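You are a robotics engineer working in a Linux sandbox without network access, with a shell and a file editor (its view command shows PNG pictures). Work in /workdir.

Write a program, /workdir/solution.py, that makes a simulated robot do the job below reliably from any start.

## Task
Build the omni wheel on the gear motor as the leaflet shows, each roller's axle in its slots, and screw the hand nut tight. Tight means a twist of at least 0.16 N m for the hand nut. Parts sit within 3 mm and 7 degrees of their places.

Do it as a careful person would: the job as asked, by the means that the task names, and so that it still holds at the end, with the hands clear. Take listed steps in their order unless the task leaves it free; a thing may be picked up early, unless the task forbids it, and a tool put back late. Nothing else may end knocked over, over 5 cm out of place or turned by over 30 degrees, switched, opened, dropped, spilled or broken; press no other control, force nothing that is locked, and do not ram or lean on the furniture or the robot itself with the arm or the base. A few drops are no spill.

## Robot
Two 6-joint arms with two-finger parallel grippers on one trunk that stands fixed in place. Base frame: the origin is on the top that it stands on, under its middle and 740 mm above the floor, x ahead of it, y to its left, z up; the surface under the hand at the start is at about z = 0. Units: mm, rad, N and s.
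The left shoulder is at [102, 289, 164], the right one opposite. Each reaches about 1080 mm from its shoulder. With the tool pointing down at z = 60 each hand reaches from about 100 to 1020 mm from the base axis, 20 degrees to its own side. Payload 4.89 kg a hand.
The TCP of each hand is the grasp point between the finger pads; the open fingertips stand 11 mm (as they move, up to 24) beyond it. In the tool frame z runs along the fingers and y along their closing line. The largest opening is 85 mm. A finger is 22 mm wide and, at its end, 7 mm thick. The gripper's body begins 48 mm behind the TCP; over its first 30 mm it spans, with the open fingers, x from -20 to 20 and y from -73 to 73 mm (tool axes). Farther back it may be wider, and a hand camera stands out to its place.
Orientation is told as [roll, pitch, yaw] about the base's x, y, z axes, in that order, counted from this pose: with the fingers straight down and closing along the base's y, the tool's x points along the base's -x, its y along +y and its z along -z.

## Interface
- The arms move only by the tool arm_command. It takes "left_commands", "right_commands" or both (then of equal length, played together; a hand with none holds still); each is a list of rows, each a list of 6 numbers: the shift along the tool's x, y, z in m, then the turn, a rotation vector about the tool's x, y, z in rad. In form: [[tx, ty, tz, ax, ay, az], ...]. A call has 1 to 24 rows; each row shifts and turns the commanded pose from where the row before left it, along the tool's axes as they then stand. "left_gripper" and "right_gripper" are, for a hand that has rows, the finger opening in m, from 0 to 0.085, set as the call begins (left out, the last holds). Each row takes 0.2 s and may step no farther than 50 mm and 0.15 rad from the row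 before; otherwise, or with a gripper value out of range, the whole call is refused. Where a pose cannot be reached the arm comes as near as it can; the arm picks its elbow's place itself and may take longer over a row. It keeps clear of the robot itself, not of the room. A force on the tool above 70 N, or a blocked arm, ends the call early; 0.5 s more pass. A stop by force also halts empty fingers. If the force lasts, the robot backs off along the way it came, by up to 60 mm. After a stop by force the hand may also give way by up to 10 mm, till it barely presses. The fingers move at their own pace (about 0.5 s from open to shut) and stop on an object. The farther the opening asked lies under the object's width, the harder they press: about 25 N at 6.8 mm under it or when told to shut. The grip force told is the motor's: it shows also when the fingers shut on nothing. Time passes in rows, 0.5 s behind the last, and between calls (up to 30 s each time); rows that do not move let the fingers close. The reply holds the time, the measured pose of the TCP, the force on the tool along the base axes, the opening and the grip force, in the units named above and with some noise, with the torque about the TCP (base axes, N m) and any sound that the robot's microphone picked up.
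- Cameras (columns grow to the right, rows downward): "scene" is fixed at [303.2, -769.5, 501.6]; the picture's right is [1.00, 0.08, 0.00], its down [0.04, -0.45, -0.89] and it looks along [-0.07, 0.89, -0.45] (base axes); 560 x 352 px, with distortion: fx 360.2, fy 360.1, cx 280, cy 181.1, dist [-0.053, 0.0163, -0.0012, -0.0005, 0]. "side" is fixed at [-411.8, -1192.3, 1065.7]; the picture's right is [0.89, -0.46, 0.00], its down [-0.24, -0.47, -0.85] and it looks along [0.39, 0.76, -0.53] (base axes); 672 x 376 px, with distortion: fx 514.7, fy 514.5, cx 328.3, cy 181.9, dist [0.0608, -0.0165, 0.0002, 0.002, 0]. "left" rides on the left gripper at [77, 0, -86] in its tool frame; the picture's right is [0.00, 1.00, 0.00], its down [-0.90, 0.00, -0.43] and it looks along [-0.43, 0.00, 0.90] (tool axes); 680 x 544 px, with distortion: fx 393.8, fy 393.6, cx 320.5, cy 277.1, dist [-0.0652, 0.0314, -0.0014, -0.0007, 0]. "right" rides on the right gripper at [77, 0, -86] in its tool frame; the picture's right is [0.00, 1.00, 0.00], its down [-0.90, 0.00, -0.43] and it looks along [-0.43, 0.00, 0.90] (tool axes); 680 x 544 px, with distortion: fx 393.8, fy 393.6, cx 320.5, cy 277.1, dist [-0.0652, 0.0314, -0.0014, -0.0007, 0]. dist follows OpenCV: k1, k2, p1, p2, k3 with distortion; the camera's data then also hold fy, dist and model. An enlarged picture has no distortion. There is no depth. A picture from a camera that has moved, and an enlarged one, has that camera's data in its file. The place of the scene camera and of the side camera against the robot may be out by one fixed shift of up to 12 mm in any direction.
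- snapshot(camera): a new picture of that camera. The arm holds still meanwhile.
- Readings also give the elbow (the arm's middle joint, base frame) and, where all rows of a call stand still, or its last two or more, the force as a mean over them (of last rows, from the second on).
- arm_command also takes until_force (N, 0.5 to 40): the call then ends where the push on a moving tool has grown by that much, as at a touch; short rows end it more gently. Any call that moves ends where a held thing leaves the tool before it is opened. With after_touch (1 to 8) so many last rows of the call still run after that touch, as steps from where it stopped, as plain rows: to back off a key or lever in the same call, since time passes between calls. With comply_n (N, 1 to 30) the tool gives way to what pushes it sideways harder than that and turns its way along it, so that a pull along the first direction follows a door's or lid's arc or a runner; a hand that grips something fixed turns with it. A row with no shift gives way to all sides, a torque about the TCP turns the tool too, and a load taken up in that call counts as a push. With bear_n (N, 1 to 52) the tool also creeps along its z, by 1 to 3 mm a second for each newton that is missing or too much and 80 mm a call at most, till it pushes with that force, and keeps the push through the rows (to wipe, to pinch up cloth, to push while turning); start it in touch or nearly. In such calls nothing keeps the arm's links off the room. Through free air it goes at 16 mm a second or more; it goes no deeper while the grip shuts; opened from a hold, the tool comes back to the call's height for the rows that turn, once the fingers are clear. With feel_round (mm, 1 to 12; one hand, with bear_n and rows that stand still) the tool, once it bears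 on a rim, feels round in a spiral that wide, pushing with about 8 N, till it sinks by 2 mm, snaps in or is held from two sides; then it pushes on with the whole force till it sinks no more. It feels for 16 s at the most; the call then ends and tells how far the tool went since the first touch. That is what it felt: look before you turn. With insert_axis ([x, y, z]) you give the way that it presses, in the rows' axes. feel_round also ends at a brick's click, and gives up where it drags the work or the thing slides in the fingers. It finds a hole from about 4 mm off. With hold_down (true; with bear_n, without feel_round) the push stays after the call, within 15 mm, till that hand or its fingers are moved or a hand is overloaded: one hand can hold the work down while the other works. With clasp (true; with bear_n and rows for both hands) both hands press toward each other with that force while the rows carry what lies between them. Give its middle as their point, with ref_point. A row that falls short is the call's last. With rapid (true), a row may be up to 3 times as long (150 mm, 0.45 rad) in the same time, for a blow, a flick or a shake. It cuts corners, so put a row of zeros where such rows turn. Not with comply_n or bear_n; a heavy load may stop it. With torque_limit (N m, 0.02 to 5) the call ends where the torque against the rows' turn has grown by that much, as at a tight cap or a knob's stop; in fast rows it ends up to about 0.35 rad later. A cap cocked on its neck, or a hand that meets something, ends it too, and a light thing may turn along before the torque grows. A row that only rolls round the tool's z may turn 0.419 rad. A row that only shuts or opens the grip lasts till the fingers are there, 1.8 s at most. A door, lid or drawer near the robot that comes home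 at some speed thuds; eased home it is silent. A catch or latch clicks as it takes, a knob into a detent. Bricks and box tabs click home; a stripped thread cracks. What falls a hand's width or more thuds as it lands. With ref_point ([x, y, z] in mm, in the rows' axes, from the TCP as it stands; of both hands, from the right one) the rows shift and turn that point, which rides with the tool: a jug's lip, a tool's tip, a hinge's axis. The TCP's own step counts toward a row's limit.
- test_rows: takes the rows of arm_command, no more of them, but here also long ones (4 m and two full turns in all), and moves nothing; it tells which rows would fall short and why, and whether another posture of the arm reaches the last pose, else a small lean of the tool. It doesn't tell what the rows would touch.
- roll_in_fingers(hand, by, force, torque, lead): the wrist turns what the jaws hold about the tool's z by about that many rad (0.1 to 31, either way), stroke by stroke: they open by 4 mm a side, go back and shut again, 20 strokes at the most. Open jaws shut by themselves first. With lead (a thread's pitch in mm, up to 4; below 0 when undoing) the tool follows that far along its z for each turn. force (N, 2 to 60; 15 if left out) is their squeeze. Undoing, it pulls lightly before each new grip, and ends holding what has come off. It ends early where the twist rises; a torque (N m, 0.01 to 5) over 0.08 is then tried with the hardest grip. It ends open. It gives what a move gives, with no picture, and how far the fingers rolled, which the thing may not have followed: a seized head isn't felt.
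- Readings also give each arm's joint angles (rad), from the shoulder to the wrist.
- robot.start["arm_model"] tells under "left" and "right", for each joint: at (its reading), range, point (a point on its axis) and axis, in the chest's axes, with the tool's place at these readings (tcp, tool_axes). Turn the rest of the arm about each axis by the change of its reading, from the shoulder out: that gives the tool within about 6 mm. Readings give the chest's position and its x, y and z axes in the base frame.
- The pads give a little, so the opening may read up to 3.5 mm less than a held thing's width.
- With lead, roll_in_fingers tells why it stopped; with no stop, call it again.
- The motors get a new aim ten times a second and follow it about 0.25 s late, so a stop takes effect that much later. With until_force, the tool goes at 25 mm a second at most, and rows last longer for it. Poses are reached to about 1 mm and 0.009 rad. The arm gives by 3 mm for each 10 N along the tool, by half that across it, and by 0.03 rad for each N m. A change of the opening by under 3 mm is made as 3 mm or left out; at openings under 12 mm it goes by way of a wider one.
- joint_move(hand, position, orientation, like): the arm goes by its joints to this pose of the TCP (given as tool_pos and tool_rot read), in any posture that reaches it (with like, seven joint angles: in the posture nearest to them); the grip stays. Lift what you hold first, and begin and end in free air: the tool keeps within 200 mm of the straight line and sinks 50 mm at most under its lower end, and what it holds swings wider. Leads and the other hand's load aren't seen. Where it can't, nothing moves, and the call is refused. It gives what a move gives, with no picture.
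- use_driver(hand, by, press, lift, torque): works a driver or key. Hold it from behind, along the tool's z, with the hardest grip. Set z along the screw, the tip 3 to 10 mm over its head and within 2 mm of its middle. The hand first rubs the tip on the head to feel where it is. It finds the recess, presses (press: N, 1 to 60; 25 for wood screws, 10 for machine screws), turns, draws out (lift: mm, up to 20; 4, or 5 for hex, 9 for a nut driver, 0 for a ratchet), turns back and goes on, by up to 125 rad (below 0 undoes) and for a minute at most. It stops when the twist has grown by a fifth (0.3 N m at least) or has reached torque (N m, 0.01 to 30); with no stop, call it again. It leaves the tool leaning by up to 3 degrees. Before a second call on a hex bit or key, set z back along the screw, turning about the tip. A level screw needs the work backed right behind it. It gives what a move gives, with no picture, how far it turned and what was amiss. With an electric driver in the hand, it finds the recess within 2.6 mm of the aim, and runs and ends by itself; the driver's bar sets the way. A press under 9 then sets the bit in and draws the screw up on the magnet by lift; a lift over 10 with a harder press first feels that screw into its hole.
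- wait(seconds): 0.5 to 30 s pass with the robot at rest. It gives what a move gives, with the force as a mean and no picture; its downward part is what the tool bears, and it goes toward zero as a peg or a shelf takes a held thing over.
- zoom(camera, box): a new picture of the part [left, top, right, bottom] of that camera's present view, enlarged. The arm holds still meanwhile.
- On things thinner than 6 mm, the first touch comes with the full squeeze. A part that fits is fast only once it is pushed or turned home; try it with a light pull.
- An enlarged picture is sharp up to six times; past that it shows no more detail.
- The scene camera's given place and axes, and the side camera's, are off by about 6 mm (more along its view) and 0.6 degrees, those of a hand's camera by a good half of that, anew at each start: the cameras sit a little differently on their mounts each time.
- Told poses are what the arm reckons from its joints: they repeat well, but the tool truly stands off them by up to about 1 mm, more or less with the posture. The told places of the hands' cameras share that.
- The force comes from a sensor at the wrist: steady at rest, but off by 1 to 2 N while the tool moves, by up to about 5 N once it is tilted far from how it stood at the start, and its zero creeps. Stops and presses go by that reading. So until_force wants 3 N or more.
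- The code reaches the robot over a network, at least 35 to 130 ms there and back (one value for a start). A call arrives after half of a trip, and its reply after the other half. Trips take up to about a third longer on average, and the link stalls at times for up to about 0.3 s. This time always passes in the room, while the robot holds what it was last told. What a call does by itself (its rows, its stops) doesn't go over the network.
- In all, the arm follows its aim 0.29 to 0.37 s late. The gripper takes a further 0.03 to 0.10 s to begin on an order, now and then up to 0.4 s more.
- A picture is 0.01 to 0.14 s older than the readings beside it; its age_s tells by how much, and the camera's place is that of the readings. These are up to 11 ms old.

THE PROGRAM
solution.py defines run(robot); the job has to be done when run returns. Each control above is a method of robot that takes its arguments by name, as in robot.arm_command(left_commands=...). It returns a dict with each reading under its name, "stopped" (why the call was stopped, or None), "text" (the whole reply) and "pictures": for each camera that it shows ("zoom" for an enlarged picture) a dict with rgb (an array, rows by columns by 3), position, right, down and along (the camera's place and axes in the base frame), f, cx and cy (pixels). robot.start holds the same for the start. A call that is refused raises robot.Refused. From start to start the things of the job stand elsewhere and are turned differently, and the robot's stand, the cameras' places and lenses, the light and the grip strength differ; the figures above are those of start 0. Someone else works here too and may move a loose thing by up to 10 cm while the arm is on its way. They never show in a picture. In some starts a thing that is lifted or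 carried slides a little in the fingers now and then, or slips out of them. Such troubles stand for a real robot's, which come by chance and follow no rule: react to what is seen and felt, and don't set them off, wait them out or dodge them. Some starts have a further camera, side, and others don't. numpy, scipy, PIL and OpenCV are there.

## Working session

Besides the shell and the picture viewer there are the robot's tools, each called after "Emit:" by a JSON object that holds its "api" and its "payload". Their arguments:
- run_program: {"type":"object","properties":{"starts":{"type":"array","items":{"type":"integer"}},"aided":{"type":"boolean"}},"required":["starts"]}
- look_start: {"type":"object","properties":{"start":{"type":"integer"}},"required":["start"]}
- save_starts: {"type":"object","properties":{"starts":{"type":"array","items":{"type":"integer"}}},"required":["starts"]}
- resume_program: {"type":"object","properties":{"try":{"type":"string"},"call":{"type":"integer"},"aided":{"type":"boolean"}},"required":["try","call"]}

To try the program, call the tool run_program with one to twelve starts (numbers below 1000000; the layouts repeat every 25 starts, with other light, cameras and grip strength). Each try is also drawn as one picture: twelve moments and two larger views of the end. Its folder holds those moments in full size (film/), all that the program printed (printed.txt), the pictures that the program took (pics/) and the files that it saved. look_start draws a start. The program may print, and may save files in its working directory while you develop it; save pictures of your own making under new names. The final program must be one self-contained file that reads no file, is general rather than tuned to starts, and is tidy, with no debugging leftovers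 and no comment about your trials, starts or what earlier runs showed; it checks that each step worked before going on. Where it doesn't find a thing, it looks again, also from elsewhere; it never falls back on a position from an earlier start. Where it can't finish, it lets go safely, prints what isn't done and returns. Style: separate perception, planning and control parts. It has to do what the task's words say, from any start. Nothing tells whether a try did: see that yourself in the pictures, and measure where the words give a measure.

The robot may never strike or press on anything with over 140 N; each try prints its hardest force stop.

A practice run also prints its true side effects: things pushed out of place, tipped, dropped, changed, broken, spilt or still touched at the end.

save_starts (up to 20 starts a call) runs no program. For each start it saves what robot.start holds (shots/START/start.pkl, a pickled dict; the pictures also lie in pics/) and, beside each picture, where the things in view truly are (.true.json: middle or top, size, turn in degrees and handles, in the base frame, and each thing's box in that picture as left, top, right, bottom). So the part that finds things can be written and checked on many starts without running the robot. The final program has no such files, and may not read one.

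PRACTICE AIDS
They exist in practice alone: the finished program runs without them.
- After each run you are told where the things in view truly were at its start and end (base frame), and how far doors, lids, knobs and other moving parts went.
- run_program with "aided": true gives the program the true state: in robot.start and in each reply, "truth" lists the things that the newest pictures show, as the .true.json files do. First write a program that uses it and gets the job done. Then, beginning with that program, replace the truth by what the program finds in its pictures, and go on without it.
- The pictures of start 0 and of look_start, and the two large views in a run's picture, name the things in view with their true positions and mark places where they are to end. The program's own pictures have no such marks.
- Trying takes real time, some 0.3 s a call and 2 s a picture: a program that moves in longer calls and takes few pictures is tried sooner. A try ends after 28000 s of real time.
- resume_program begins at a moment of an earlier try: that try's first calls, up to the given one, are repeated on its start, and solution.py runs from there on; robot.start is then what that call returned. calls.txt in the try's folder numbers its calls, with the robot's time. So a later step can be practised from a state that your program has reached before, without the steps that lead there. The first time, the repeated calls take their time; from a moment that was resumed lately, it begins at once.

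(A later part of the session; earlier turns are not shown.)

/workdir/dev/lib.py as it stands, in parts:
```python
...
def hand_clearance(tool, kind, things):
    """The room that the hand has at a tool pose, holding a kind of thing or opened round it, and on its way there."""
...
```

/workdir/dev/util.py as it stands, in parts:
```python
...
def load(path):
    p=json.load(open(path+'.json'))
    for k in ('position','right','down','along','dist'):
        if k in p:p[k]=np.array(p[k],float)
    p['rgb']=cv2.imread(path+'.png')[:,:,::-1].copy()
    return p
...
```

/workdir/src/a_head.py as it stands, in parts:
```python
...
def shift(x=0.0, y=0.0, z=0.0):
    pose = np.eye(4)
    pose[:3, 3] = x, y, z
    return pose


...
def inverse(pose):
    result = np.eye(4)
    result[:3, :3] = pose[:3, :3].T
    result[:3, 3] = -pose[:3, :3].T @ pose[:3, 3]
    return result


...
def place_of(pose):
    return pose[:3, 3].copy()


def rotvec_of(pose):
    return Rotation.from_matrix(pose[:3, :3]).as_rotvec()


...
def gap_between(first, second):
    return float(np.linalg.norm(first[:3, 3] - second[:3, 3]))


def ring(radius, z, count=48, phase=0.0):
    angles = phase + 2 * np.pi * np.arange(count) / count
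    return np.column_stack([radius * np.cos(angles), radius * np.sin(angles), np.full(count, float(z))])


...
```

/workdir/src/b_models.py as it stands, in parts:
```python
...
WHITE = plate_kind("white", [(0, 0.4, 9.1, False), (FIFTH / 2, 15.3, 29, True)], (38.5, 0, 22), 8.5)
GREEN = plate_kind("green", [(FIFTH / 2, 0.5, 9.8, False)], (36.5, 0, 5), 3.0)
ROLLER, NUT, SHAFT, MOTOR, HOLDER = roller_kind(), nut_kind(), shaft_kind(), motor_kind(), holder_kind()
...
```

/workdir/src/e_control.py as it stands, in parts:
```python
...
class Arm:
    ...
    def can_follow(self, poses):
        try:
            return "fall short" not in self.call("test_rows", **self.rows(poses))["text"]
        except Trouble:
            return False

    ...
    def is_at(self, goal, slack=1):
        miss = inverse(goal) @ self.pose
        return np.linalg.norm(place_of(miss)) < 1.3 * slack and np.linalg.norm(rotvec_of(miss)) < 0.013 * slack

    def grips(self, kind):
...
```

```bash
            correction, seen, support = camera_correction(self.circle(marks), marks, without(self.wheel, *marks))
            print("calibrated", arm.side, fmt(correction), [fmt(t.pose) for t in seen], support)  #DEV
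            if support < 0.6:
                raise Trouble(f"the {arm.side} camera doesn't show the motor clearly")
            arm.correction = correction
            arm.take_offset(marks[-1].place - seen[-1].place)
        return arm

    def circle(self, things):
        """Close pictures of things on the motor's axis, from four sides."""
        pictures = []
        for twist, pitch in ((0, 0.3), (-1.5, -0.1), (0, -0.2), (1.6, 0.1)):
            self.arm.view(np.array([*things[0].place[:2], 55 + things[0].place[2] / 2]), 235, twist, pitch)
            pictures.append(self.arm.look(*things))
        return pictures

    def scan(self, views):
        """A picture of the bench from each of the views that the right arm can reach."""
        arm = self.use(self.right)
        for place, yaw, pitch in views:
            tool = level(place, yaw) @ turn(pitch * Y) @ TOOL_DOWN
            if arm.can_follow(arm.reach.route(arm.aim, tool)):
                arm.travel(tool, 85)
                yield arm.look()

    def find_motor(self):
        """Find the motor and its shaft, and with them how the right camera sits on its mount."""
        for picture in self.scan(VIEWS + FURTHER_VIEWS):
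            for motor in distinct(find(picture, MOTOR, BENCH), 1):
                motor.pose[2, 3] = 0
                pictures = self.circle([motor, Thing(SHAFT, motor.pose)])
                correction, (motor,), _ = camera_correction(pictures, [motor])
                for close in pictures:
                    close.pose = close.told @ correction
                correction, things, support = camera_correction(pictures, [motor, shaft_on(motor, pictures)])
                print("calibrated", fmt(correction), [fmt(t.pose) for t in things], support)  #DEV
                if support > 0.7:
                    self.right.correction, (self.motor, self.shaft) = correction, things
                    return
        raise GiveUp("the gear motor wasn't found")

    def survey(self, strays=()):
        """Look for all loose things anew, from further views as well while a part is missing."""
        wanted = {kind: count - sum(thing.kind is kind for thing in self.built) for kind, count in KIT.items()}
        found = {kind: [(thing, 9) for thing in strays if thing.kind is kind] for kind in wanted}
        found[HOLDER] = [(thing, 0) for thing in self.loose if thing.kind is HOLDER]
        for seen, picture in enumerate(self.scan(VIEWS + FURTHER_VIEWS), 1):
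            for kind, count in wanted.items():
                found[kind] += find(picture, kind, BENCH, count, self.wheel + list(strays)) if count else []
            known = {kind: distinct(found[kind], count) for kind, count in wanted.items()}
            self.loose = sum(known.values(), [])
            missing = [kind for kind in wanted if kind is not HOLDER and len(known[kind]) < wanted[kind]]
            DEV.draw(picture, self.loose, "survey")  #DEV
            if seen >= len(VIEWS) and not missing:
                break
        for thing in without(self.loose, *strays):
            if tilt_of(thing.pose) < 0.03 and thing.place[2] < thing.kind.rest + 6:
                thing.pose[2, 3] = thing.kind.rest
        for thing in self.loose: print("  ", thing.kind.name, fmt(thing.pose))  #DEV

    def inspect(self):
        """Look at the wheel from above and bring its record up to date. Returns the parts that lie on it askew."""
        arm = self.arm
        plate = self.top_plate
        height = plate.place[2] + plate.kind.top if plate else FLANGE_TOP
        arm.view(np.array([*self.shaft.place[:2], height]), 215, 0, -0.15)
        picture = arm.look(plate or Thing(BLUE, self.shaft.pose @ shift(z=height)))
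        if plate:
            self.built = self.built[:self.built.index(plate) + 1]
            seats = roller_seats(plate) if plate.kind is not GREEN else []
            self.refit(picture, plate, [Thing(ROLLER, seat) for seat in seats])
            rollers = [seated(picture, ROLLER, seat, self.wheel) for seat in roller_seats(plate)[:len(seats)]]
            self.built += without(rollers, None)
        kind, seat = next_step(self.shaft, self.built)
        if kind in PLATES:
            self.built += without([seated(picture, kind, seat, self.wheel)], None)
        if kind is not next_step(self.shaft, self.built)[0]:
            return []
        heights = np.arange(seat[2, 3], STUD_TOP + 10, 9) if kind in PLATES else seat[2, 3] + np.array([-8, 0, 9, 18])
        found = find(picture, kind, round_about(self.shaft.place, 75), 1, self.wheel, heights)
        strays = [thing for thing in distinct(found, 3)
                  if all(other.kind is not kind or gap_between(thing.pose, other.pose) > 15 for other in self.built)]
        DEV.draw(picture, self.built + strays, "inspect")  #DEV
        print("inspected", len(self.built), [(t.kind.name, fmt(t.pose)) for t in strays])  #DEV
        return strays

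    def refit(self, picture, plate, more=()):
        """Follow a plate that has shifted within its play on the shaft."""
        others = without(self.wheel, plate) + list(more)
        seen, support = fit([picture], plate, (1.5, 1.5, 1, 0.03, 0.03, 0.04), others)
        print("   plate", fmt(seen.pose), "%.2f" % support)  #DEV
        if support > 0.6:
            plate.pose = seen.pose


class Job:
    """The steps of the leaflet, each checked, and what to do when one goes wrong."""

    def __init__(self, robot):
        self.cell = Cell(robot)
        self.bad_tools = []
        self.reaching_in = False
        self.tight = False

    def choose(self, kind):
        """An arm, and a grasp of a loose thing of the kind that it can reach: upright and roomy if there is one."""
        cell = self.cell
        things = sorted((thing for thing in cell.loose if thing.kind is kind),
                        key=lambda thing: gap_between(thing.pose, cell.shaft.pose))
        if not things:
            raise GiveUp(f"no {kind.name} is left in sight")
        for arm in (cell.right, cell.left):
            cell.use(arm).open_for(kind)
            for (limit, margin), thing in itertools.product(((0.5, 2.0), (3.0, 2.0), (3.0, 0.8)), things):
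                for grasp in grasps(thing, without(cell.things, thing), arm.reach, arm.aim, limit, margin):
                    tool = grasp.tool
                    if any(np.allclose(inverse(bad) @ tool, np.eye(4), atol=0.1 + shift(4, 4, 4) - np.eye(4))
                           for bad in self.bad_tools):
                        continue
                    way_in = arm.reach.route(arm.aim, tool @ shift(z=-STAND_OFF)) + [tool @ shift(z=-35), tool]
                    if arm.can_follow(way_in + [shift(z=35) @ tool, shift(z=TRAVEL_HEIGHT - tool[2, 3]) @ tool]):
                        print("grasp", kind.name, arm.side, tfmt(tool), limit, margin, arm.reply["time_s"])  #DEV
                        return arm, grasp
        raise Trouble(f"neither hand can get at the {kind.name}")

    def approach(self, kind):
        """Stand over a loose thing of the kind, with a grasp that a close look has confirmed."""
        for _ in range(4):
            arm, grasp = self.choose(kind)
            thing, planned = grasp.thing, grasp.tool
            others = without(self.cell.things, thing)
            arm.travel(planned @ shift(z=-STAND_OFF))
            picture = arm.look(thing)
            seen = locate(picture, thing, [other for other in others if other.kind is not HOLDER])
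            DEV.draw(picture, [seen or thing], "pick")  #DEV
            if seen is None:
                raise Trouble(f"the {kind.name} isn't where it was seen")
            thing.pose = seen.pose
            tool = grasp.tool
            same = gap_between(tool, planned) < 9 and np.linalg.norm(rotvec_of(inverse(planned) @ tool)) < 0.15
            if same and hand_clearance(tool, kind, others) > 0 and arm.can_follow([tool @ shift(z=-35), tool]):
                return arm, grasp
        raise Trouble(f"no safe grasp of the {kind.name} was found")

    def take(self, kind):
        """Close the fingers on a loose thing of the kind, and return that thing."""
        arm, grasp = self.approach(kind)
        self.reaching_in = True
        self.bad_tools.append(grasp.tool)
        arm.move(grasp.tool @ shift(z=-35))
        if arm.feel(grasp.tool, 5, 3.5) > 2.5 and arm.feel(grasp.tool, 5, 2) > 2.5:
            raise Trouble(f"the fingers met something at the {kind.name}")
        arm.grip(0)
        if not arm.grips(kind):
            arm.open_for(kind)
            raise Trouble(f"the fingers didn't close on the {kind.name}")
        self.bad_tools.pop()
        self.reaching_in = False
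        arm.load = Load(kind, inverse(grasp.thing.pose @ grasp.like) @ arm.pose)
        self.cell.loose.remove(grasp.thing)
        return grasp.thing

    def lift(self, thing):
        """Lift a thing that was just taken, after drawing its holder out from beside an arm's foot if need be."""
        cell, arm = self.cell, self.cell.arm
        feet = (cell.left.reach.foot, cell.right.reach.foot)
        pull = holder_pull(thing, cell.loose, feet) if thing.kind is ROLLER else None
        if pull is not None:
            drawn = pull - unit(pull) * max(arm.feel(shift(*pull) @ arm.aim, 12, 3), 0)
            arm.move(shift(*-unit(pull)) @ arm.aim)
            print("   drew the holder", pull, drawn, arm.force)  #DEV
            for other in [thing] + cell.loose:
                if other.kind in (ROLLER, HOLDER) and in_row(thing, other):
                    other.pose = shift(*drawn - unit(pull)) @ other.pose
        arm.move(*[shift(*step) @ arm.aim for step in way_out(thing, cell.things)], stride=10)

    def put_down(self):
        """Set the load down on a free spot of the bench."""
        cell, arm = self.cell, self.cell.arm
        load = arm.load
        for spot in free_spots(load.kind, cell.things, cell.motor):
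            for like in settings(load, spot, cell.things, arm.reach, arm.aim)[:3] or [np.eye(4)]:
                tool = spot @ like @ load.hold
                if arm.can_follow(arm.reach.route(arm.aim, shift(z=45) @ tool) + [tool]):
                    arm.travel(shift(z=45) @ tool, stride=30)
                    arm.feel(shift(z=-6) @ tool, 3.5, 2.5)
                    print("   put down", fmt(load.thing_at(arm.pose).pose))  #DEV
                    return arm.let_go()
        raise Trouble(f"there is no free spot for the {load.kind.name}")

    def measure_load(self, *more):
        """Look how the load sits between the fingers. Returns the picture."""
        arm = self.cell.arm
        picture = arm.look(arm.load.thing_at(arm.pose), *more)
        load = held(picture, arm.load, arm.pose)
        DEV.draw(picture, [(load or arm.load).thing_at(arm.pose)] + self.cell.wheel, "hover")  #DEV
        if load is None:
            raise Trouble(f"the {arm.load.kind.name} doesn't sit between the fingers as it should")
        arm.load = load
        return picture

    def hover(self, seat, height):
        """Bring the load to a height over its seat. Returns the seat, turned as the load is, and a picture."""
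        cell, arm = self.cell, self.cell.arm
        for _ in range(3):
            load = arm.load
            if load.kind is NUT:
                upright = tilt_of(load.hold @ TOOL_DOWN) < 0.06 and np.linalg.norm(load.hold[:2, 3]) < 4
                likes = [screwing_start(load, seat, arm.reach)] if upright else []
            else:
                likes = settings(load, seat, cell.things, arm.reach, arm.aim)
            tools = ((like, seat @ like @ load.hold) for like in likes)
            like = next((like for like, tool in tools
                         if arm.can_follow(arm.reach.route(arm.aim, tool) + [tool @ shift(z=-STAND_OFF)])), None)
            if like is None:
                break
            print("   setting", tfmt(seat @ like @ load.hold), hand_clearance(seat @ like @ load.hold, load.kind, cell.things))  #DEV
            arm.travel(shift(z=height) @ seat @ like @ load.hold, stride=30)
            picture = self.measure_load(cell.top_plate if load.kind is ROLLER else cell.shaft)
            slid = inverse(load.hold) @ arm.load.hold
            if np.linalg.norm(place_of(slid)) < 3.5 and np.linalg.norm(rotvec_of(slid)) < 0.06:
                return seat @ like, picture
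        raise Trouble(f"the {arm.load.kind.name} has to be taken anew to go to its place")

    def lower(self, seat, start, force, slack):
        """Lower the load from a height `start` onto its seat. Returns whether it got there; if not, it is back up."""
        arm = self.cell.arm
        home = seat @ arm.load.hold
        arm.move(shift(z=start) @ home, stride=10)
        for _ in range(2):
            above = arm.feel(shift(z=-1.8) @ home, force, 2 if start > 20 else 1.3) - 1.8
            print("   down", "%.1f" % above, fmt(inverse(seat) @ arm.load.thing_at(arm.pose).pose), arm.force, arm.torque)  #DEV
            if above < slack:
                return True
            home = arm.yielding() @ home
            arm.play([shift(z=above + 2) @ home] * 2)
        arm.move(shift(z=start) @ home, stride=5)
        return False

    def confirm(self, kind, seat):
        """Let go, and see that the thing sits in its place."""
        cell, arm = self.cell, self.cell.arm
        arm.let_go()
        picture = arm.look(cell.top_plate if kind is ROLLER else Thing(kind, seat))
        if kind is ROLLER:
            cell.refit(picture, cell.top_plate, [Thing(kind, seat)])
            seat = min(roller_seats(cell.top_plate), key=lambda other: gap_between(other, seat))
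        thing = seated(picture, kind, seat, cell.wheel)
        DEV.draw(picture, cell.built + [thing or Thing(kind, seat)], "seated")  #DEV
        if thing is None:
            raise Trouble(f"the {kind.name} doesn't sit in its place")
        cell.built.append(thing)

    def mount_plate(self, kind, seat):
        self.lift(self.take(kind))
        arm, over_stud = self.cell.arm, STUD_TOP - seat[2, 3]
        for _ in range(3):
            seat, _ = self.hover(seat, over_stud + 18)
            arm.move(shift(z=over_stud - 6) @ seat @ arm.load.hold, stride=10)
            self.measure_load()
            if self.lower(seat, over_stud - 8, 6, 2.3):
                return self.confirm(kind, seat)
        raise Trouble(f"the {kind.name} doesn't go down the shaft")

    def mount_roller(self, seat):
        cell, plate = self.cell, self.cell.top_plate
        slot = inverse(plate.pose) @ seat
        self.lift(self.take(ROLLER))
        for _ in range(3):
            seat, picture = self.hover(plate.pose @ slot, 28)
            turned = inverse(plate.pose) @ seat
            cell.refit(picture, plate, [cell.arm.load.thing_at(cell.arm.pose)])
            if self.lower(plate.pose @ turned, 16, 3.5, 3.0):
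                return self.confirm(ROLLER, plate.pose @ turned)
        raise Trouble("the roller doesn't go into its slots")

    def mount_nut(self, seat):
        """Set the nut on the stud, start its thread and screw it tight."""
        cell = self.cell
        nut = self.take(NUT)
        arm = cell.arm
        on_stud = np.linalg.norm(nut.place[:2] - seat[:2, 3]) < 3 and abs(nut.place[2] - seat[2, 3]) < 9
        if not (on_stud and arm.load_is_fast()):
            self.lift(nut)
            self.start_thread(seat)
        self.reaching_in = True
        if not any(arm.screw() for _ in range(5)):
            raise Trouble("the hand nut doesn't get tight")
        arm.back_out()
        self.reaching_in = False
        self.check_nut()

    def start_thread(self, seat):
        arm = self.cell.arm
        for _ in range(4):
            turned, _ = self.hover(seat, 28)
            if self.lower(turned, 11, 3.5, 2.0):
                stroke = arm.reach.twist(arm.aim) + 2.8
                for angle in (stroke, -1.5, 1.5):
                    arm.press_and_turn(angle)
                    if angle > 0 and arm.load_is_fast():
                        return
                arm.move(shift(z=15) @ arm.aim, stride=5)
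        raise Trouble("the hand nut doesn't take the thread")

    def check_nut(self):
        """See that the nut, which doesn't turn any more, has come down on the green plate."""
        cell, arm = self.cell, self.cell.arm
        plate = cell.top_plate
        seat = level((*cell.shaft.place[:2], plate.place[2] + GREEN.top))
        picture = arm.look(Thing(NUT, seat))
        nuts = distinct(find(picture, NUT, round_about(cell.shaft.place, 10), 1, (), seat[2, 3] + np.array([0, 6])), 1)
        print("nut", [fmt(n.pose) for n in nuts], fmt(seat))  #DEV
        DEV.draw(picture, nuts, "nut")  #DEV
        if not nuts or nuts[0].place[2] > seat[2, 3] + 3.5:
            raise Trouble("the hand nut hasn't come down on the wheel")
        cell.built += nuts
        self.tight = True

    def free_hand(self):
        """Get the working hand empty and up into free air."""
        arm = self.cell.arm
        if arm is None:
            return
        if arm.load and not arm.grips(arm.load.kind):
            arm.load = None
        if self.reaching_in:
            self.reaching_in = False
            arm.back_out()
        if arm.pose[2, 3] < TRAVEL_HEIGHT:
            arm.move(shift(z=TRAVEL_HEIGHT - arm.aim[2, 3]) @ arm.aim, stride=10)
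        if arm.load:
            self.put_down()

    def take_stock(self):
        """Find out anew where everything is."""
        cell = self.cell
        self.free_hand()
        if cell.motor:
            cell.survey(cell.inspect())
        else:
            cell.find_motor()
            cell.survey()

    def advance(self):
        """Do the leaflet's next step; a plate goes on only when all rollers under it are seen to sit."""
        cell = self.cell
        DEV.checkpoint(self)  #DEV
        kind, seat = next_step(cell.shaft, cell.built)
        if kind in (WHITE, GREEN):
            cell.inspect()
            if next_step(cell.shaft, cell.built)[0] is not kind:
                raise Trouble("a roller has come out of its slots")
        if kind is ROLLER:
            self.mount_roller(seat)
        elif kind is NUT:
            self.mount_nut(seat)
        else:
            self.mount_plate(kind, seat)

    def build(self):
        for _ in range(MOST_TROUBLES):
            try:
                self.take_stock()
                while not self.tight:
                    self.advance()
                return
            except Trouble as trouble:
                print(f"Looking again: {trouble}.")
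        raise GiveUp("too much went wrong")

    def withdraw(self):
        """Let go of anything held and take the hand away from the wheel."""
        for _ in range(3):
            try:
                self.free_hand()
                if self.cell.arm:
                    self.cell.arm.travel(self.cell.arm.reach.parking(False))
                return
            except Trouble as trouble:
                print(f"While withdrawing: {trouble}.")

    def left_to_do(self):
        counts = {kind: KIT[kind] - sum(thing.kind is kind for thing in self.cell.built) for kind in (*PLATES, ROLLER, NUT)}
        return ", ".join(f"{kind.name} ({count})" for kind, count in counts.items() if count)


def run(robot):
    robot = DEV.wrap(robot)  #DEV
    job = Job(robot)
    DEV.restore(job, robot)  #DEV
    try:
        job.build()
        print("Done: the wheel is built and its hand nut is tight.")
    except GiveUp as reason:
        print(f"Not done, as {reason}. Still to be fitted: {job.left_to_do()}.")
    job.withdraw()
E
python3 - <<'E'
p='/workdir/src/d_plan.py'
s=open(p).read()
a=s.index('def holder_pull');b=s.index('def free_spots')
s=s[:a]+'''def in_row(roller, other):
    """Whether another roller or a holder lies in the same row as a roller."""
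    along, across, _ = apply(inverse(roller.pose), other.place)
    return abs(along) < 10 and abs(across) < (220 if other.kind is ROLLER else 115)


def holder_pull(roller, loose, feet):
    """How to draw a holder along by one of its rollers if the next lies too near an arm's foot, or None."""
    for other, foot in itertools.product(loose, feet):
        if other.kind is ROLLER and in_row(roller, other) and gap_between(roller.pose, other.pose) < 60:
            way = roller.pose[:3, 1] * [1, 1, 0]
            way *= np.sign(way @ (roller.place - other.place))
            outward = other.place[:2] - foot
            if np.linalg.norm(outward) < 134 and unit(outward) @ way[:2] > 0.6:
                return way * min(150 - np.linalg.norm(outward), 35)
    return None


'''+s[b:]
open(p,'w').write(s)
E
cat > src/b_z_dev.py <<'E'
import builtins, pickle, base64, time
RESUME = None
_log = []
def print(*a):
    line = ' '.join(map(str, a))
    if __name__ == 'lib':
        return builtins.print(line)
    if line.startswith(('Not done', 'Done', 'Looking again', 'While')):
        line = '[call %d] ' % DEV.calls + line
        builtins.print(line)
    with open('log.txt', 'a') as f: f.write(line + '\n')
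class _Dev:
    verbose = False
    n = 0
    calls = 0
    def found(self, thing, score, support, share):
        if self.verbose: print('   cand', thing.kind.name, fmt(thing.pose), 'score %.2f sup %.2f col %.2f' % (score, support, share))
    def notes(self, reply):
        t = ' / '.join(l for l in reply['text'].split('\n') if l.strip() and not l.startswith(('left_', 'right_', 'chest', 'time_s')) and 'joints allow a turn' not in l)
        return t.replace("the force on the tool changed by as much as was asked; the commanded pose now lies on the row's line, as far along as the tool got", 'TOUCH')[:400]
    def draw(self, picture, things, name):
        im = np.clip(picture.rgb, 0, 255).astype(np.uint8)[:, :, ::-1].copy()
        for t in things:
            m = EdgeMatch(picture, t.kind.shape, inverse(picture.pose) @ t.pose, 1, [o for o in things if o is not t])
            for u, v in m.origins: cv2.circle(im, (int(u * 16), int(v * 16)), 10, (0, 255, 255), -1, cv2.LINE_AA, 4)
        cv2.imwrite(name if name.endswith('.png') else 'dbg_%03d_%s.jpg' % (self.calls, name), im)
        return im
    def wrap(self, robot):
        dev = self
        class Wrapped:
            def __getattr__(self, name):
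                value = getattr(robot, name)
                if name in ('start', 'Refused'): return value
                def counted(**k):
                    dev.calls += 1
                    return dev.hook(robot, name, value, k)
                return counted
        if RESUME:
            for side in ('left', 'right'): robot.start['pictures'][side] = robot.snapshot(camera=side)['pictures'][side]
            self.calls += 2
        return Wrapped()
    def hook(self, robot, name, function, k):
        return function(**k)
    def checkpoint(self, job):
        c = job.cell
        pack = lambda ts: [(t.kind.name, t.pose) for t in ts]
        state = dict(calls=self.calls, wheel=pack(c.wheel), loose=pack(c.loose), arm=c.arm.side,
                     arms={a.side: (a.correction, a.offset, a.aim) for a in (c.left, c.right)})
        print('== step', len(c.built), 'call', self.calls, 't', c.arm.reply['time_s'])
        self.states = getattr(self, 'states', {}); self.states[self.calls] = state
        pickle.dump(self.states, open('states.pkl', 'wb'))
    def restore(self, job, robot):
        self.job = job
        if not RESUME: return
        state = pickle.loads(base64.b64decode(RESUME)); c = job.cell
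        kinds = {k.name: k for k in (*KIT, MOTOR, SHAFT)}
        unpack = lambda ts: [Thing(kinds[n], p) for n, p in ts]
        c.motor, c.shaft, *c.built = unpack(state['wheel']); c.loose = unpack(state['loose']); c.arm = getattr(c, state['arm'])
        for a in (c.left, c.right):
            a.correction, offset, aim = state['arms'][a.side]; a.take_offset(offset); a.aim = aim
        self.calls += state['calls']
        real = job.take_stock
        def once(): job.take_stock = real
        job.take_stock = once
def fmt(pose):
    return '(%.1f %.1f %.1f | %.1f %.1f %.1f)' % (*pose[:3, 3], *np.degrees(Rotation.from_matrix(pose[:3, :3]).as_euler('xyz')))
def tfmt(pose):
    return fmt(pose @ np.diag([-1., 1, -1, 1]))
DEV = _Dev()

E
cat > dev/build.py <<'E'
import glob,sys,pickle,base64
final='final' in sys.argv
out=''
for f in sorted(glob.glob('/workdir/src/*.py')):
    if 'dev' in f.split('/')[-1] and final: continue
    for l in open(f):
        if l.rstrip().endswith('#DEV') and final: continue
        out+=l
if 'resume' in sys.argv:
    i=sys.argv.index('resume');st=pickle.load(open(sys.argv[i+1]+'/states.pkl','rb'))[int(sys.argv[i+2])]
    out=out.replace('RESUME = None','RESUME = %r'%base64.b64encode(pickle.dumps(st)))
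for a in sys.argv:
    if a.endswith('.hook'): out+='\n\n'+open(a).read()
open('/workdir/solution.py' if 'lib' not in sys.argv else '/workdir/dev/lib.py','w').write(out.rstrip()+'\n')
E
python3 dev/build.py lib; python3 dev/build.py; python3 -m pyflakes solution.py 2>&1 | head; cat > /tmp/t.py <<'E'
import sys,time;sys.path.insert(0,'/workdir/dev')
from lib import *
R=Reach((60,-420,0),-1);start=level((370,0,300))@TOOL_DOWN
motor=Thing(MOTOR,level((270,80,0)));shaft=Thing(SHAFT,level((270,80,0),.31))
h=Thing(HOLDER,level((116,209,0),np.radians(18)))
rs=[Thing(ROLLER,h.pose@shift(0,y,20)) for y in (-104,-52,0,52,104)]
things=[motor,shaft,h]+rs
for k,t in [(ROLLER,rs[0]),(NUT,Thing(NUT,level((148,-337,0)))),(BLUE,Thing(BLUE,level((400,450,0)))),(GREEN,Thing(GREEN,level((400,-50,0))))]:
    t0=time.time();g=list(itertools.islice(grasps(t,without(things,t),R,start,3,2),400))
    print(k.name,len(g),'%.1fs'%(time.time()-t0),[tfmt(x.tool) for x in g[:3]])
print(holder_pull(rs[3],without(things,rs[3]),[np.array([60,420.])]),holder_pull(rs[2],without(things,rs[2]),[np.array([60,420.])]))
print(way_out(rs[0],without(things,rs[0])))
t0=time.time();print([fmt(p) for p in free_spots(BLUE,things,motor)[:3]],[fmt(p) for p in free_spots(ROLLER,things,motor)[:3]],time.time()-t0)
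built=[]
while True:
    k,s=next_step(shaft,built)
    if k is NUT: break
    t0=time.time();load=Load(k,holds(k)[4][1][0]);l=settings(load,s,[motor,shaft]+built,R,start)
    print(k.name,fmt(s),len(l),tfmt(s@l[0]@load.hold),'%.1f'%hand_clearance(s@l[0]@load.hold,k,[motor,shaft]+built),'%.1fs'%(time.time()-t0))
    built.append(Thing(k,s))
E
python3 /tmp/t.py
```

```text
python3.13: No module named pyflakes
roller 68 5.1s ['(148.1 110.1 35.9 | 0.0 0.0 18.0)', '(148.1 110.1 35.9 | 0.0 0.0 -162.0)', '(148.7 108.3 35.8 | 6.9 0.0 18.0)']
hand nut 22 0.0s ['(150.9 -330.4 28.7 | 0.0 22.9 54.0)', '(158.2 -338.7 26.9 | 0.0 34.4 -18.0)', '(158.2 -335.3 26.9 | 0.0 34.4 18.0)']
blue plate 25 0.0s ['(411.9 486.6 27.0 | 0.0 0.0 72.0)', '(438.5 450.0 27.0 | 0.0 0.0 0.0)', '(368.9 472.6 27.0 | 0.0 0.0 144.0)']
green plate 25 0.1s ['(429.5 -28.5 26.5 | 0.0 0.0 36.0)', '(429.5 -71.5 26.5 | 0.0 0.0 -36.0)', '(388.7 -15.3 26.5 | 0.0 0.0 108.0)']
[ 10.8155948  -33.28697807  -0.        ] None
[array([0., 0., 4.]), array([0., 0., 4.]), array([ 0.,  0., 34.])]
['(285.0 280.0 0.0 | 0.0 0.0 0.0)', '(300.0 280.0 0.0 | 0.0 0.0 0.0)', '(315.0 280.0 0.0 | 0.0 0.0 0.0)'] ['(420.0 85.0 14.1 | 0.0 0.0 0.0)', '(420.0 70.0 14.1 | 0.0 0.0 0.0)', '(420.0 100.0 14.1 | 0.0 0.0 0.0)'] 0.006900787353515625
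blue plate (270.0 80.0 46.0 | 0.0 0.0 17.8) 5 (306.7 91.7 73.0 | 0.0 0.0 17.8) 5.5 0.0s
roller (305.6 128.6 55.5 | 0.0 0.0 143.8) 10 (307.8 131.6 70.9 | -13.8 0.0 -36.2) 3.6 0.2s
roller (212.7 61.6 55.5 | 0.0 0.0 -72.2) 10 (209.1 60.5 70.9 | -13.8 0.0 107.8) 3.6 0.2s
roller (327.2 61.2 55.5 | 0.0 0.0 71.8) 10 (330.8 60.0 70.9 | 13.8 0.0 71.8) 3.6 0.2s
roller (234.8 128.8 55.5 | 0.0 0.0 -144.2) 10 (232.6 131.9 70.9 | -13.8 0.0 35.8) 3.6 0.2s
roller (269.7 19.8 55.5 | 0.0 0.0 -0.2) 10 (269.7 16.0 70.9 | 13.8 0.0 -0.2) 3.6 0.2s
white plate (270.0 80.0 60.0 | 0.0 0.0 17.8) 5 (292.8 111.1 98.0 | 0.0 0.0 53.8) 5.5 0.1s
roller (270.3 140.2 84.5 | 0.0 0.0 179.8) 14 (270.3 144.0 99.9 | -13.8 0.0 -0.2) 3.6 0.3s
roller (234.4 31.4 84.5 | 0.0 0.0 -36.2) 14 (233.3 29.9 100.3 | 6.9 0.0 -36.2) 3.1 0.3s
roller (327.3 98.4 84.5 | 0.0 0.0 107.8) 14 (329.1 98.9 100.3 | 6.9 0.0 107.8) 3.1 0.3s
roller (212.8 98.8 84.5 | 0.0 0.0 -108.2) 14 (209.2 100.0 99.9 | -13.8 0.0 71.8) 3.6 0.3s
roller (305.2 31.2 84.5 | 0.0 0.0 35.8) 14 (307.4 28.1 99.9 | 13.8 0.0 35.8) 3.6 0.3s
green plate (270.0 80.0 89.0 | 0.0 0.0 17.8) 5 (291.6 109.4 115.5 | 0.0 0.0 53.8) 0.4 0.1s
```

```bash
cd /workdir; python3 - <<'E'
def sub(p,*pairs):
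    s=open(p).read()
    for a,b in pairs:
        assert a in s,a
        s=s.replace(a,b)
    open(p,'w').write(s)
sub('src/b_models.py',("(36.5, 0, 5), 3.0)","(35.8, 0, 5), 2.5)"))
sub('src/a_head.py',('''def ring(radius''','''def alike(first, second, distance, angle):
    step = inverse(first) @ second
    return np.linalg.norm(place_of(step)) < distance and np.linalg.norm(rotvec_of(step)) < angle


def ring(radius'''))
sub('src/e_control.py',('''        miss = inverse(goal) @ self.pose
        return np.linalg.norm(place_of(miss)) < 1.3 * slack and np.linalg.norm(rotvec_of(miss)) < 0.013 * slack
''','''        return alike(goal, self.pose, 1.3 * slack, 0.013 * slack)
'''))
sub('src/f_job.py',('''                    if any(np.allclose(inverse(bad) @ tool, np.eye(4), atol=0.1 + shift(4, 4, 4) - np.eye(4))
                           for bad in self.bad_tools):
''','''                    if any(alike(bad, tool, 5, 0.1) for bad in self.bad_tools):
'''),('''            same = gap_between(tool, planned) < 9 and np.linalg.norm(rotvec_of(inverse(planned) @ tool)) < 0.15
            if same and hand_clearance(tool, kind, others) > 0 and arm.can_follow([tool @ shift(z=-35), tool]):
''','''            if (alike(tool, planned, 9, 0.15) and hand_clearance(tool, kind, others) > 0
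                    and arm.can_follow([tool @ shift(z=-35), tool])):
'''),('''            slid = inverse(load.hold) @ arm.load.hold
            if np.linalg.norm(place_of(slid)) < 3.5 and np.linalg.norm(rotvec_of(slid)) < 0.06:
''','''            if alike(load.hold, arm.load.hold, 4, 0.06):
'''))
E
cat > dev/sub.py <<'E'
def sub(p,*pairs):
    p='/workdir/src/'+p
    s=open(p).read()
    for a,b in pairs:
        assert a in s,a
        s=s.replace(a,b)
    open(p,'w').write(s)
E
python3 dev/build.py lib; python3 dev/build.py; python3 /tmp/t.py | tail -1
```

```text
green plate (270.0 80.0 89.0 | 0.0 0.0 17.8) 5 (291.2 108.9 116.0 | 0.0 0.0 53.8) 1.0 0.1s
```

Emit:
{"api": "run_program", "payload": {"starts": [0,5,4]}}

```text
start 0: the program ran to its end; ended at 664 s after 365 calls; force stops 0; side effects: none; picture: runs/016_start0/film.png
truly, at the start (base frame, mm): blue spoke plate middle [321.0, 495.0, 7.0], turned 2.0 degrees; roller middle [191.0, 274.0, 20.0], turned -106.0 degrees; roller middle [176.0, 225.0, 20.0], turned -106.0 degrees; roller middle [161.0, 175.0, 20.0], turned -106.0 degrees; roller middle [147.0, 125.0, 20.0], turned -106.0 degrees; roller middle [132.0, 75.0, 20.0], turned -106.0 degrees; white spoke plate middle [380.0, 187.0, 15.0], turned 10.0 degrees; roller middle [238.0, -16.0, 20.0], turned -90.0 degrees; roller middle [238.0, -68.0, 20.0], turned -90.0 degrees; roller middle [238.0, -120.0, 20.0], turned -90.0 degrees; roller middle [239.0, -172.0, 20.0], turned -90.0 degrees; roller middle [239.0, -225.0, 20.0], turned -90.0 degrees; green spoke plate middle [446.0, -239.0, 5.0], turned -175.0 degrees; hand nut middle [122.0, -44.0, 10.0], turned 175.0 degrees; leaflet middle [626.0, 97.0, 133.0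], turned -93.0 degrees; roller holder middle [238.0, -121.0, 11.0], turned -90.0 degrees
truly, at the end (base frame, mm): blue spoke plate middle [272.0, 77.0, 53.0], turned 126.0 degrees; roller middle [327.0, 98.0, 85.0], turned -162.0 degrees; roller middle [270.0, 140.0, 85.0], turned -90.0 degrees; roller middle [236.0, 128.0, 56.0], turned -54.0 degrees; roller middle [213.0, 61.0, 56.0], turned 18.0 degrees; roller middle [327.0, 62.0, 56.0], turned 162.0 degrees; white spoke plate middle [270.0, 80.0, 75.0], turned -18.0 degrees; roller middle [306.0, 129.0, 56.0], turned -126.0 degrees; roller middle [271.0, 20.0, 56.0], turned -90.0 degrees; roller middle [236.0, 31.0, 85.0], turned 54.0 degrees; roller middle [213.0, 98.0, 85.0], turned -18.0 degrees; roller middle [305.0, 31.0, 85.0], turned -54.0 degrees; green spoke plate middle [267.0, 79.0, 94.0], turned -162.0 degrees; hand nut middle [270.0, 80.0, 109.0], turned -71.0 degrees
[call 297] Looking again: the fingers didn't close on the green plate.
[call 364] Done: the wheel is built and its hand nut is tight.

start 5: the program ran to its end; ended at 661 s after 354 calls; force stops 0; side effects: none; picture: runs/016_start5/film.png
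truly, at the start (base frame, mm): blue spoke plate middle [346.0, 459.0, 7.0], turned -86.0 degrees; roller middle [83.0, 309.0, 20.0], turned -72.0 degrees; roller middle [99.0, 259.0, 20.0], turned -72.0 degrees; roller middle [116.0, 210.0, 20.0], turned -72.0 degrees; roller middle [132.0, 161.0, 20.0], turned -72.0 degrees; roller middle [149.0, 111.0, 20.0], turned -72.0 degrees; white spoke plate middle [399.0, 147.0, 15.0], turned 63.0 degrees; roller middle [177.0, -9.0, 20.0], turned -82.0 degrees; roller middle [184.0, -61.0, 20.0], turned -82.0 degrees; roller middle [191.0, -112.0, 20.0], turned -82.0 degrees; roller middle [198.0, -164.0, 20.0], turned -82.0 degrees; roller middle [205.0, -217.0, 20.0], turned -82.0 degrees; green spoke plate middle [419.0, -142.0, 5.0], turned -101.0 degrees; hand nut middle [275.0, -305.0, 10.0], turned -5.0 degrees; leaflet middle [630.0, 65.0, 133.0], turned -90.0 degrees
truly, at the end (base frame, mm): blue spoke plate middle [267.0, 81.0, 53.0], turned -18.0 degrees; roller middle [213.0, 98.0, 85.0], turned -18.0 degrees; roller middle [234.0, 32.0, 85.0], turned -127.0 degrees; roller middle [271.0, 20.0, 56.0], turned 90.0 degrees; roller middle [326.0, 61.0, 56.0], turned -18.0 degrees; roller middle [305.0, 128.0, 56.0], turned -126.0 degrees; white spoke plate middle [270.0, 80.0, 75.0], turned 54.0 degrees; roller middle [213.0, 61.0, 56.0], turned 18.0 degrees; roller middle [234.0, 128.0, 56.0], turned -54.0 degrees; roller middle [270.0, 139.0, 85.0], turned -90.0 degrees; roller middle [326.0, 98.0, 85.0], turned -162.0 degrees; roller middle [304.0, 31.0, 85.0], turned -54.0 degrees; green spoke plate middle [270.0, 76.0, 94.0], turned -91.0 degrees; hand nut middle [270.0, 80.0, 109.0], turned 147.0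 degrees
[call 303] Looking again: the hand nut has to be taken anew to go to its place.
[call 353] Done: the wheel is built and its hand nut is tight.

start 4: the program ran to its end; ended at 840 s after 722 calls; force stops 0; side effects: none; picture: runs/016_start4/film.png
truly, at the start (base frame, mm): blue spoke plate middle [411.0, 465.0, 7.0], turned -153.0 degrees; roller middle [213.0, 309.0, 20.0], turned -112.0 degrees; roller middle [193.0, 261.0, 20.0], turned -112.0 degrees; roller middle [173.0, 213.0, 20.0], turned -112.0 degrees; roller middle [154.0, 165.0, 20.0], turned -112.0 degrees; roller middle [134.0, 117.0, 20.0], turned -112.0 degrees; white spoke plate middle [407.0, 188.0, 15.0], turned 75.0 degrees; roller middle [202.0, -20.0, 20.0], turned -97.0 degrees; roller middle [195.0, -72.0, 20.0], turned -97.0 degrees; roller middle [188.0, -123.0, 20.0], turned -97.0 degrees; roller middle [181.0, -175.0, 20.0], turned -97.0 degrees; roller middle [174.0, -228.0, 20.0], turned -97.0 degrees; green spoke plate middle [398.0, -55.0, 5.0], turned -31.0 degrees; hand nut middle [148.0, -337.0, 10.0], turned -175.0 degrees; leaflet middle [626.0, 42.0, 133.0], turned -88.0 degrees; roller holder middle [188.0, -124.0, 11.0], turned -97.0 degrees
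truly, at the end (base frame, mm): blue spoke plate middle [268.0, 77.0, 53.0], turned 54.0 degrees; roller middle [327.0, 98.0, 85.0], turned 18.0 degrees; roller middle [271.0, 140.0, 85.0], turned -90.0 degrees; roller middle [214.0, 61.0, 56.0], turned 18.0 degrees; roller middle [305.0, 129.0, 56.0], turned -127.0 degrees; roller middle [270.0, 20.0, 56.0], turned -90.0 degrees; white spoke plate middle [270.0, 80.0, 75.0], turned 54.0 degrees; roller middle [235.0, 128.0, 56.0], turned -54.0 degrees; roller middle [327.0, 61.0, 56.0], turned -18.0 degrees; roller middle [234.0, 32.0, 85.0], turned 54.0 degrees; roller middle [213.0, 97.0, 85.0], turned -18.0 degrees; roller middle [304.0, 31.0, 85.0], turned -54.0 degrees; green spoke plate middle [273.0, 79.0, 94.0], turned -18.0 degrees; hand nut middle [270.0, 80.0, 109.0], turned 1.0 degrees
[call 62] Looking again: the fingers met something at the blue plate.
[call 633] Looking again: neither hand can get at the hand nut.
[call 671] Looking again: the hand nut has to be taken anew to go to its place.
[call 721] Done: the wheel is built and its hand nut is tight.
```

View /workdir/runs/016_start4/film.png

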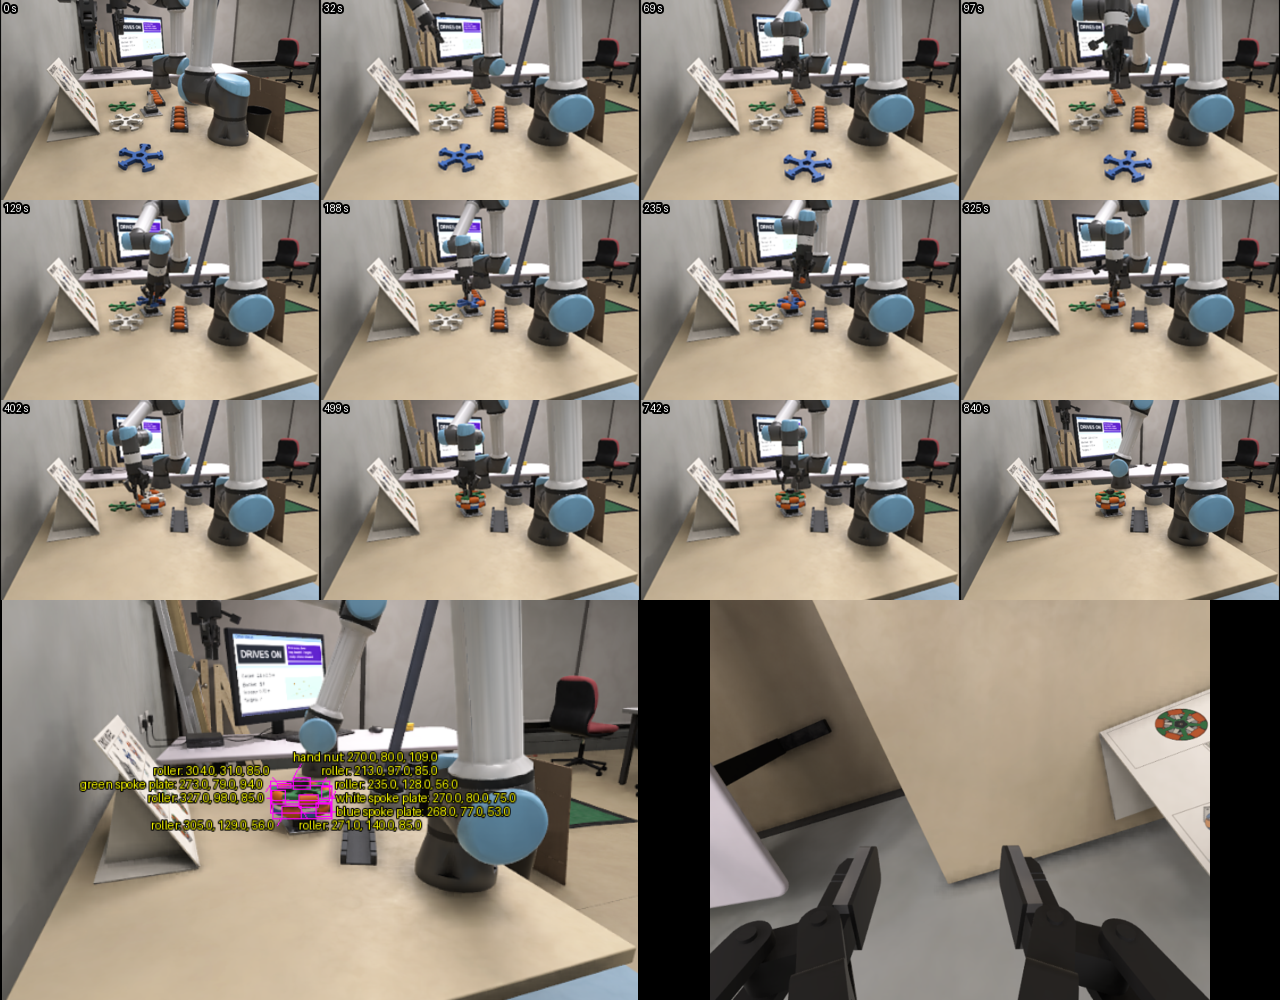

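```bash
cd /workdir; echo ---0; grep -n -B9 -A3 "Looking" runs/016_start0/log.txt | cut -c1-210;  echo ---5; grep -n -A3 "drew" runs/016_start5/log.txt | cut -c1-200; sed -n '/== step 13/,$p' runs/016_start5/log.txt | cut -c1-230; echo ---4; grep -n -B6 -A0 "Looking" runs/016_start4/log.txt | cut -c1-210
```

```text
---0
179-   seated roller (0.0 0.1 -0.1 | 0.1 0.4 -0.3) 0.83 1.00
180-   seated roller (-0.0 -0.2 -1.0 | -0.1 -0.5 -0.0) 0.87 1.00
181-   seated green plate (0.5 0.3 -1.2 | 0.2 0.1 0.0) 0.35 0.00
182-inspected 12 []
183-   grip 21.0 -> 20.5 0.0 [ 0.9 -1.1  0.2]
184-grasp green plate right (476.4 -215.7 27.0 | 0.0 0.0 40.5) 0.5 2.0 398.9
185-   close look (449.1 -239.0 0.0 | 0.0 0.0 4.5) (448.9 -238.4 -0.6 | 0.0 0.0 4.5) 0.89
186-   grip 0 -> 0.0 20.1 [ 0.3 -0.9  0.1]
187-   grip 21.0 -> 20.8 0.1 [ 0.6 -0.9  0.3]
188:[call 297] Looking again: the fingers didn't close on the green plate.
189-   plate (269.6 80.6 59.2 | 0.1 0.1 17.7) 0.94
190-   seated roller (0.1 -0.5 -0.8 | 0.0 -0.8 0.5) 0.78 1.00
191-   seated roller (1.0 0.6 -0.4 | 0.0 -0.4 0.2) 0.80 1.00
---5
127:   drew the holder [ 10.96497449 -32.58637866  -0.        ] [ 10.96497449 -32.58637866   0.        ] [-0.3  0.2 -0.2]
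128-   setting (232.7 28.7 100.1 | 6.9 -0.2 -36.4) 3.164307399358531
129-   held (-1.1 -0.6 1.0 | 0.0 -1.0 0.0) 0.92 1
130-   plate (269.8 78.9 60.4 | -0.2 0.0 17.4) 0.93
== step 13 call 285 t 411.2
   grip 44.5 -> 44.7 0.1 [-0.1 -0.9  0.1]
grasp hand nut right (276.2 -304.7 30.3 | 0.9 6.6 49.3) 0.5 2.0 412.9
   close look (276.3 -306.2 0.4 | 4.4 -2.1 -4.9) (274.6 -305.9 0.5 | 0.2 -0.1 -5.0) 0.93
   grip 0 -> 36.9 34.0 [ 0.  -0.7 -0.2]
[call 303] Looking again: the hand nut has to be taken anew to go to its place.
   note: 438.0 stopped in row 21 (right hand): TOUCH | at (421.9 149.1 29.9 | 0.2 11.3 53.7) [-0.4 -0.3  0.2] [0.08, -0.01, -0.03] 36.9
   put down (420.1 145.2 0.1 | -0.2 -0.1 143.8)
   grip 43.4 -> 43.9 0.1 [-0.2 -0.3 -0.4]
   plate (269.9 78.8 89.0 | -0.2 0.1 17.4) 0.92
inspected 13 []
   hand nut (420.1 147.1 0.0 | 0.0 0.0 0.1)
   roller holder (125.0 177.2 0.0 | 0.0 0.0 18.5)
   roller holder (194.4 -115.5 0.0 | 0.0 0.0 7.7)
== step 13 call 324 t 457.1
   grip 44.5 -> 45.2 0.1 [-0.1 -1.8 -0.3]
grasp hand nut right (420.6 145.6 30.1 | 0.0 0.0 18.1) 0.5 2.0 459.4
   close look (420.1 147.1 0.0 | 0.0 0.0 0.1) (419.5 145.7 -0.1 | 0.0 0.0 -0.2) 0.93
   grip 0 -> 36.9 34.1 [ 0.5 -0.2  2.6]
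   setting (269.5 80.6 136.7 | -0.1 0.0 162.0) 10.0
   held (-0.3 -0.9 -0.4 | -0.1 -0.5 -0.3) 0.92 1
   note: 481.1 stopped in row 9 (right hand): TOUCH | at (269.5 79.9 137.5 | 0.0 0.4 161.9) [-0.2 -0.5  0.5] [0.18, 0.06, 0.0] 36.9
   down 1.1 (0.1 -0.0 1.1 | 0.1 0.2 0.2) [-0.2 -0.5  0.5] [0.18, 0.06, 0.0]
   turned (270.3 80.2 137.5 | -0.1 0.4 72.4) [-3.1  1.1  2.6] [0.22, 0.22, 0.02]
   turned (270.7 79.5 136.8 | 0.2 0.3 -16.8) [1.3 7.3 0.1] [-0.15, 0.09, 0.02]
   turned (269.9 79.2 136.5 | 0.2 0.5 -106.2) [ 2.9 -1.4  5.3] [0.2, -0.09, 0.04]
   pulled 0.0 [ 4.4  0.8 -4.6]
   note: 563.9 fingers rolled: 15.533 / strokes: 6 | at (270.1 79.6 133.7 | 0.4 0.3 -96.0) [ 0.1 -1.   0. ] [0.17, 0.02, 0.0] 55.1
   note: 629.9 fingers rolled: 15.708 / strokes: 6 | at (270.0 79.3 131.4 | 0.0 0.3 -95.1) [ 0.2 -1.3 -0.2] [0.23, 0.04, -0.01] 55.1
   note: 654.3 fingers rolled: 1.414 / strokes: 3 / stopped: the twist at the wrist rose to the torque asked for | at (269.8 79.8 131.4 | -0.3 -0.1 -14.8) [ 0.2 -1.1 -0.1] [0.21, 0.03, -0.01] 55.1
nut ['(269.6 79.4 100.6 | 0.0 0.0 2.8)'] (270.0 79.0 98.8 | 0.0 0.0 0.0)
[call 353] Done: the wheel is built and its hand nut is tight.
---4
18-== step 0 call 27 t 45.3
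19-   grip 21.0 -> 20.9 0.0 [ 0.1 -0.2 -0.4]
20-grasp blue plate right (403.1 491.9 28.6 | -0.0 -22.9 98.8) 3.0 2.0 48.6
21-   close look (407.6 462.9 0.0 | 0.0 0.0 26.8) (407.4 463.2 -0.5 | 0.0 0.0 26.8) 0.95
22-   note: 59.8 stopped in row 10 (right hand): TOUCH | at (403.1 487.0 40.2 | 0.1 -23.1 98.9) [-1.7 -0.2  0.4] [0.15, -0.14, -0.1] 20.9
23-   note: 61.2 stopped in row 4 (right hand): TOUCH | at (403.5 487.6 40.1 | 0.0 -23.1 98.9) [-1.2  0.2  0.1] [0.11, -0.09, -0.07] 20.9
24:[call 62] Looking again: the fingers met something at the blue plate.
--
226-   grip 20.2 -> 20.5 0.0 [ 0.1 -0.8  0.5]
227-   seated green plate (0.5 0.2 -0.1 | -0.1 0.1 0.1) 0.91 1.00
228-== step 13 call 379 t 503.5
229-   grip 44.5 -> 44.5 0.1 [ 0.1 -0.7  0. ]
230-calibrated left (1.2 0.4 -4.4 | -0.2 -0.1 0.1) ['(272.9 80.7 88.5 | -0.1 0.1 18.4)'] 0.8904440353141492
231-   grip 44.5 -> 45.2 0.0 [-0.2  1.3  0. ]
232:[call 633] Looking again: neither hand can get at the hand nut.
--
237-   roller holder (172.0 211.2 0.0 | 0.0 0.0 157.9)
238-== step 13 call 651 t 583.7
239-   grip 44.5 -> 45.2 0.0 [ 0.4 -0.7  0.3]
240-grasp hand nut right (155.2 -327.6 26.0 | -0.0 45.8 59.4) 3.0 2.0 585.9
241-   close look (146.6 -339.2 0.0 | 0.0 0.0 41.4) (147.5 -337.2 -0.4 | 0.0 0.0 41.4) 0.98
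242-   grip 0 -> 36.9 35.7 [ 1.  -0.1  1.9]
243:[call 671] Looking again: the hand nut has to be taken anew to go to its place.
```

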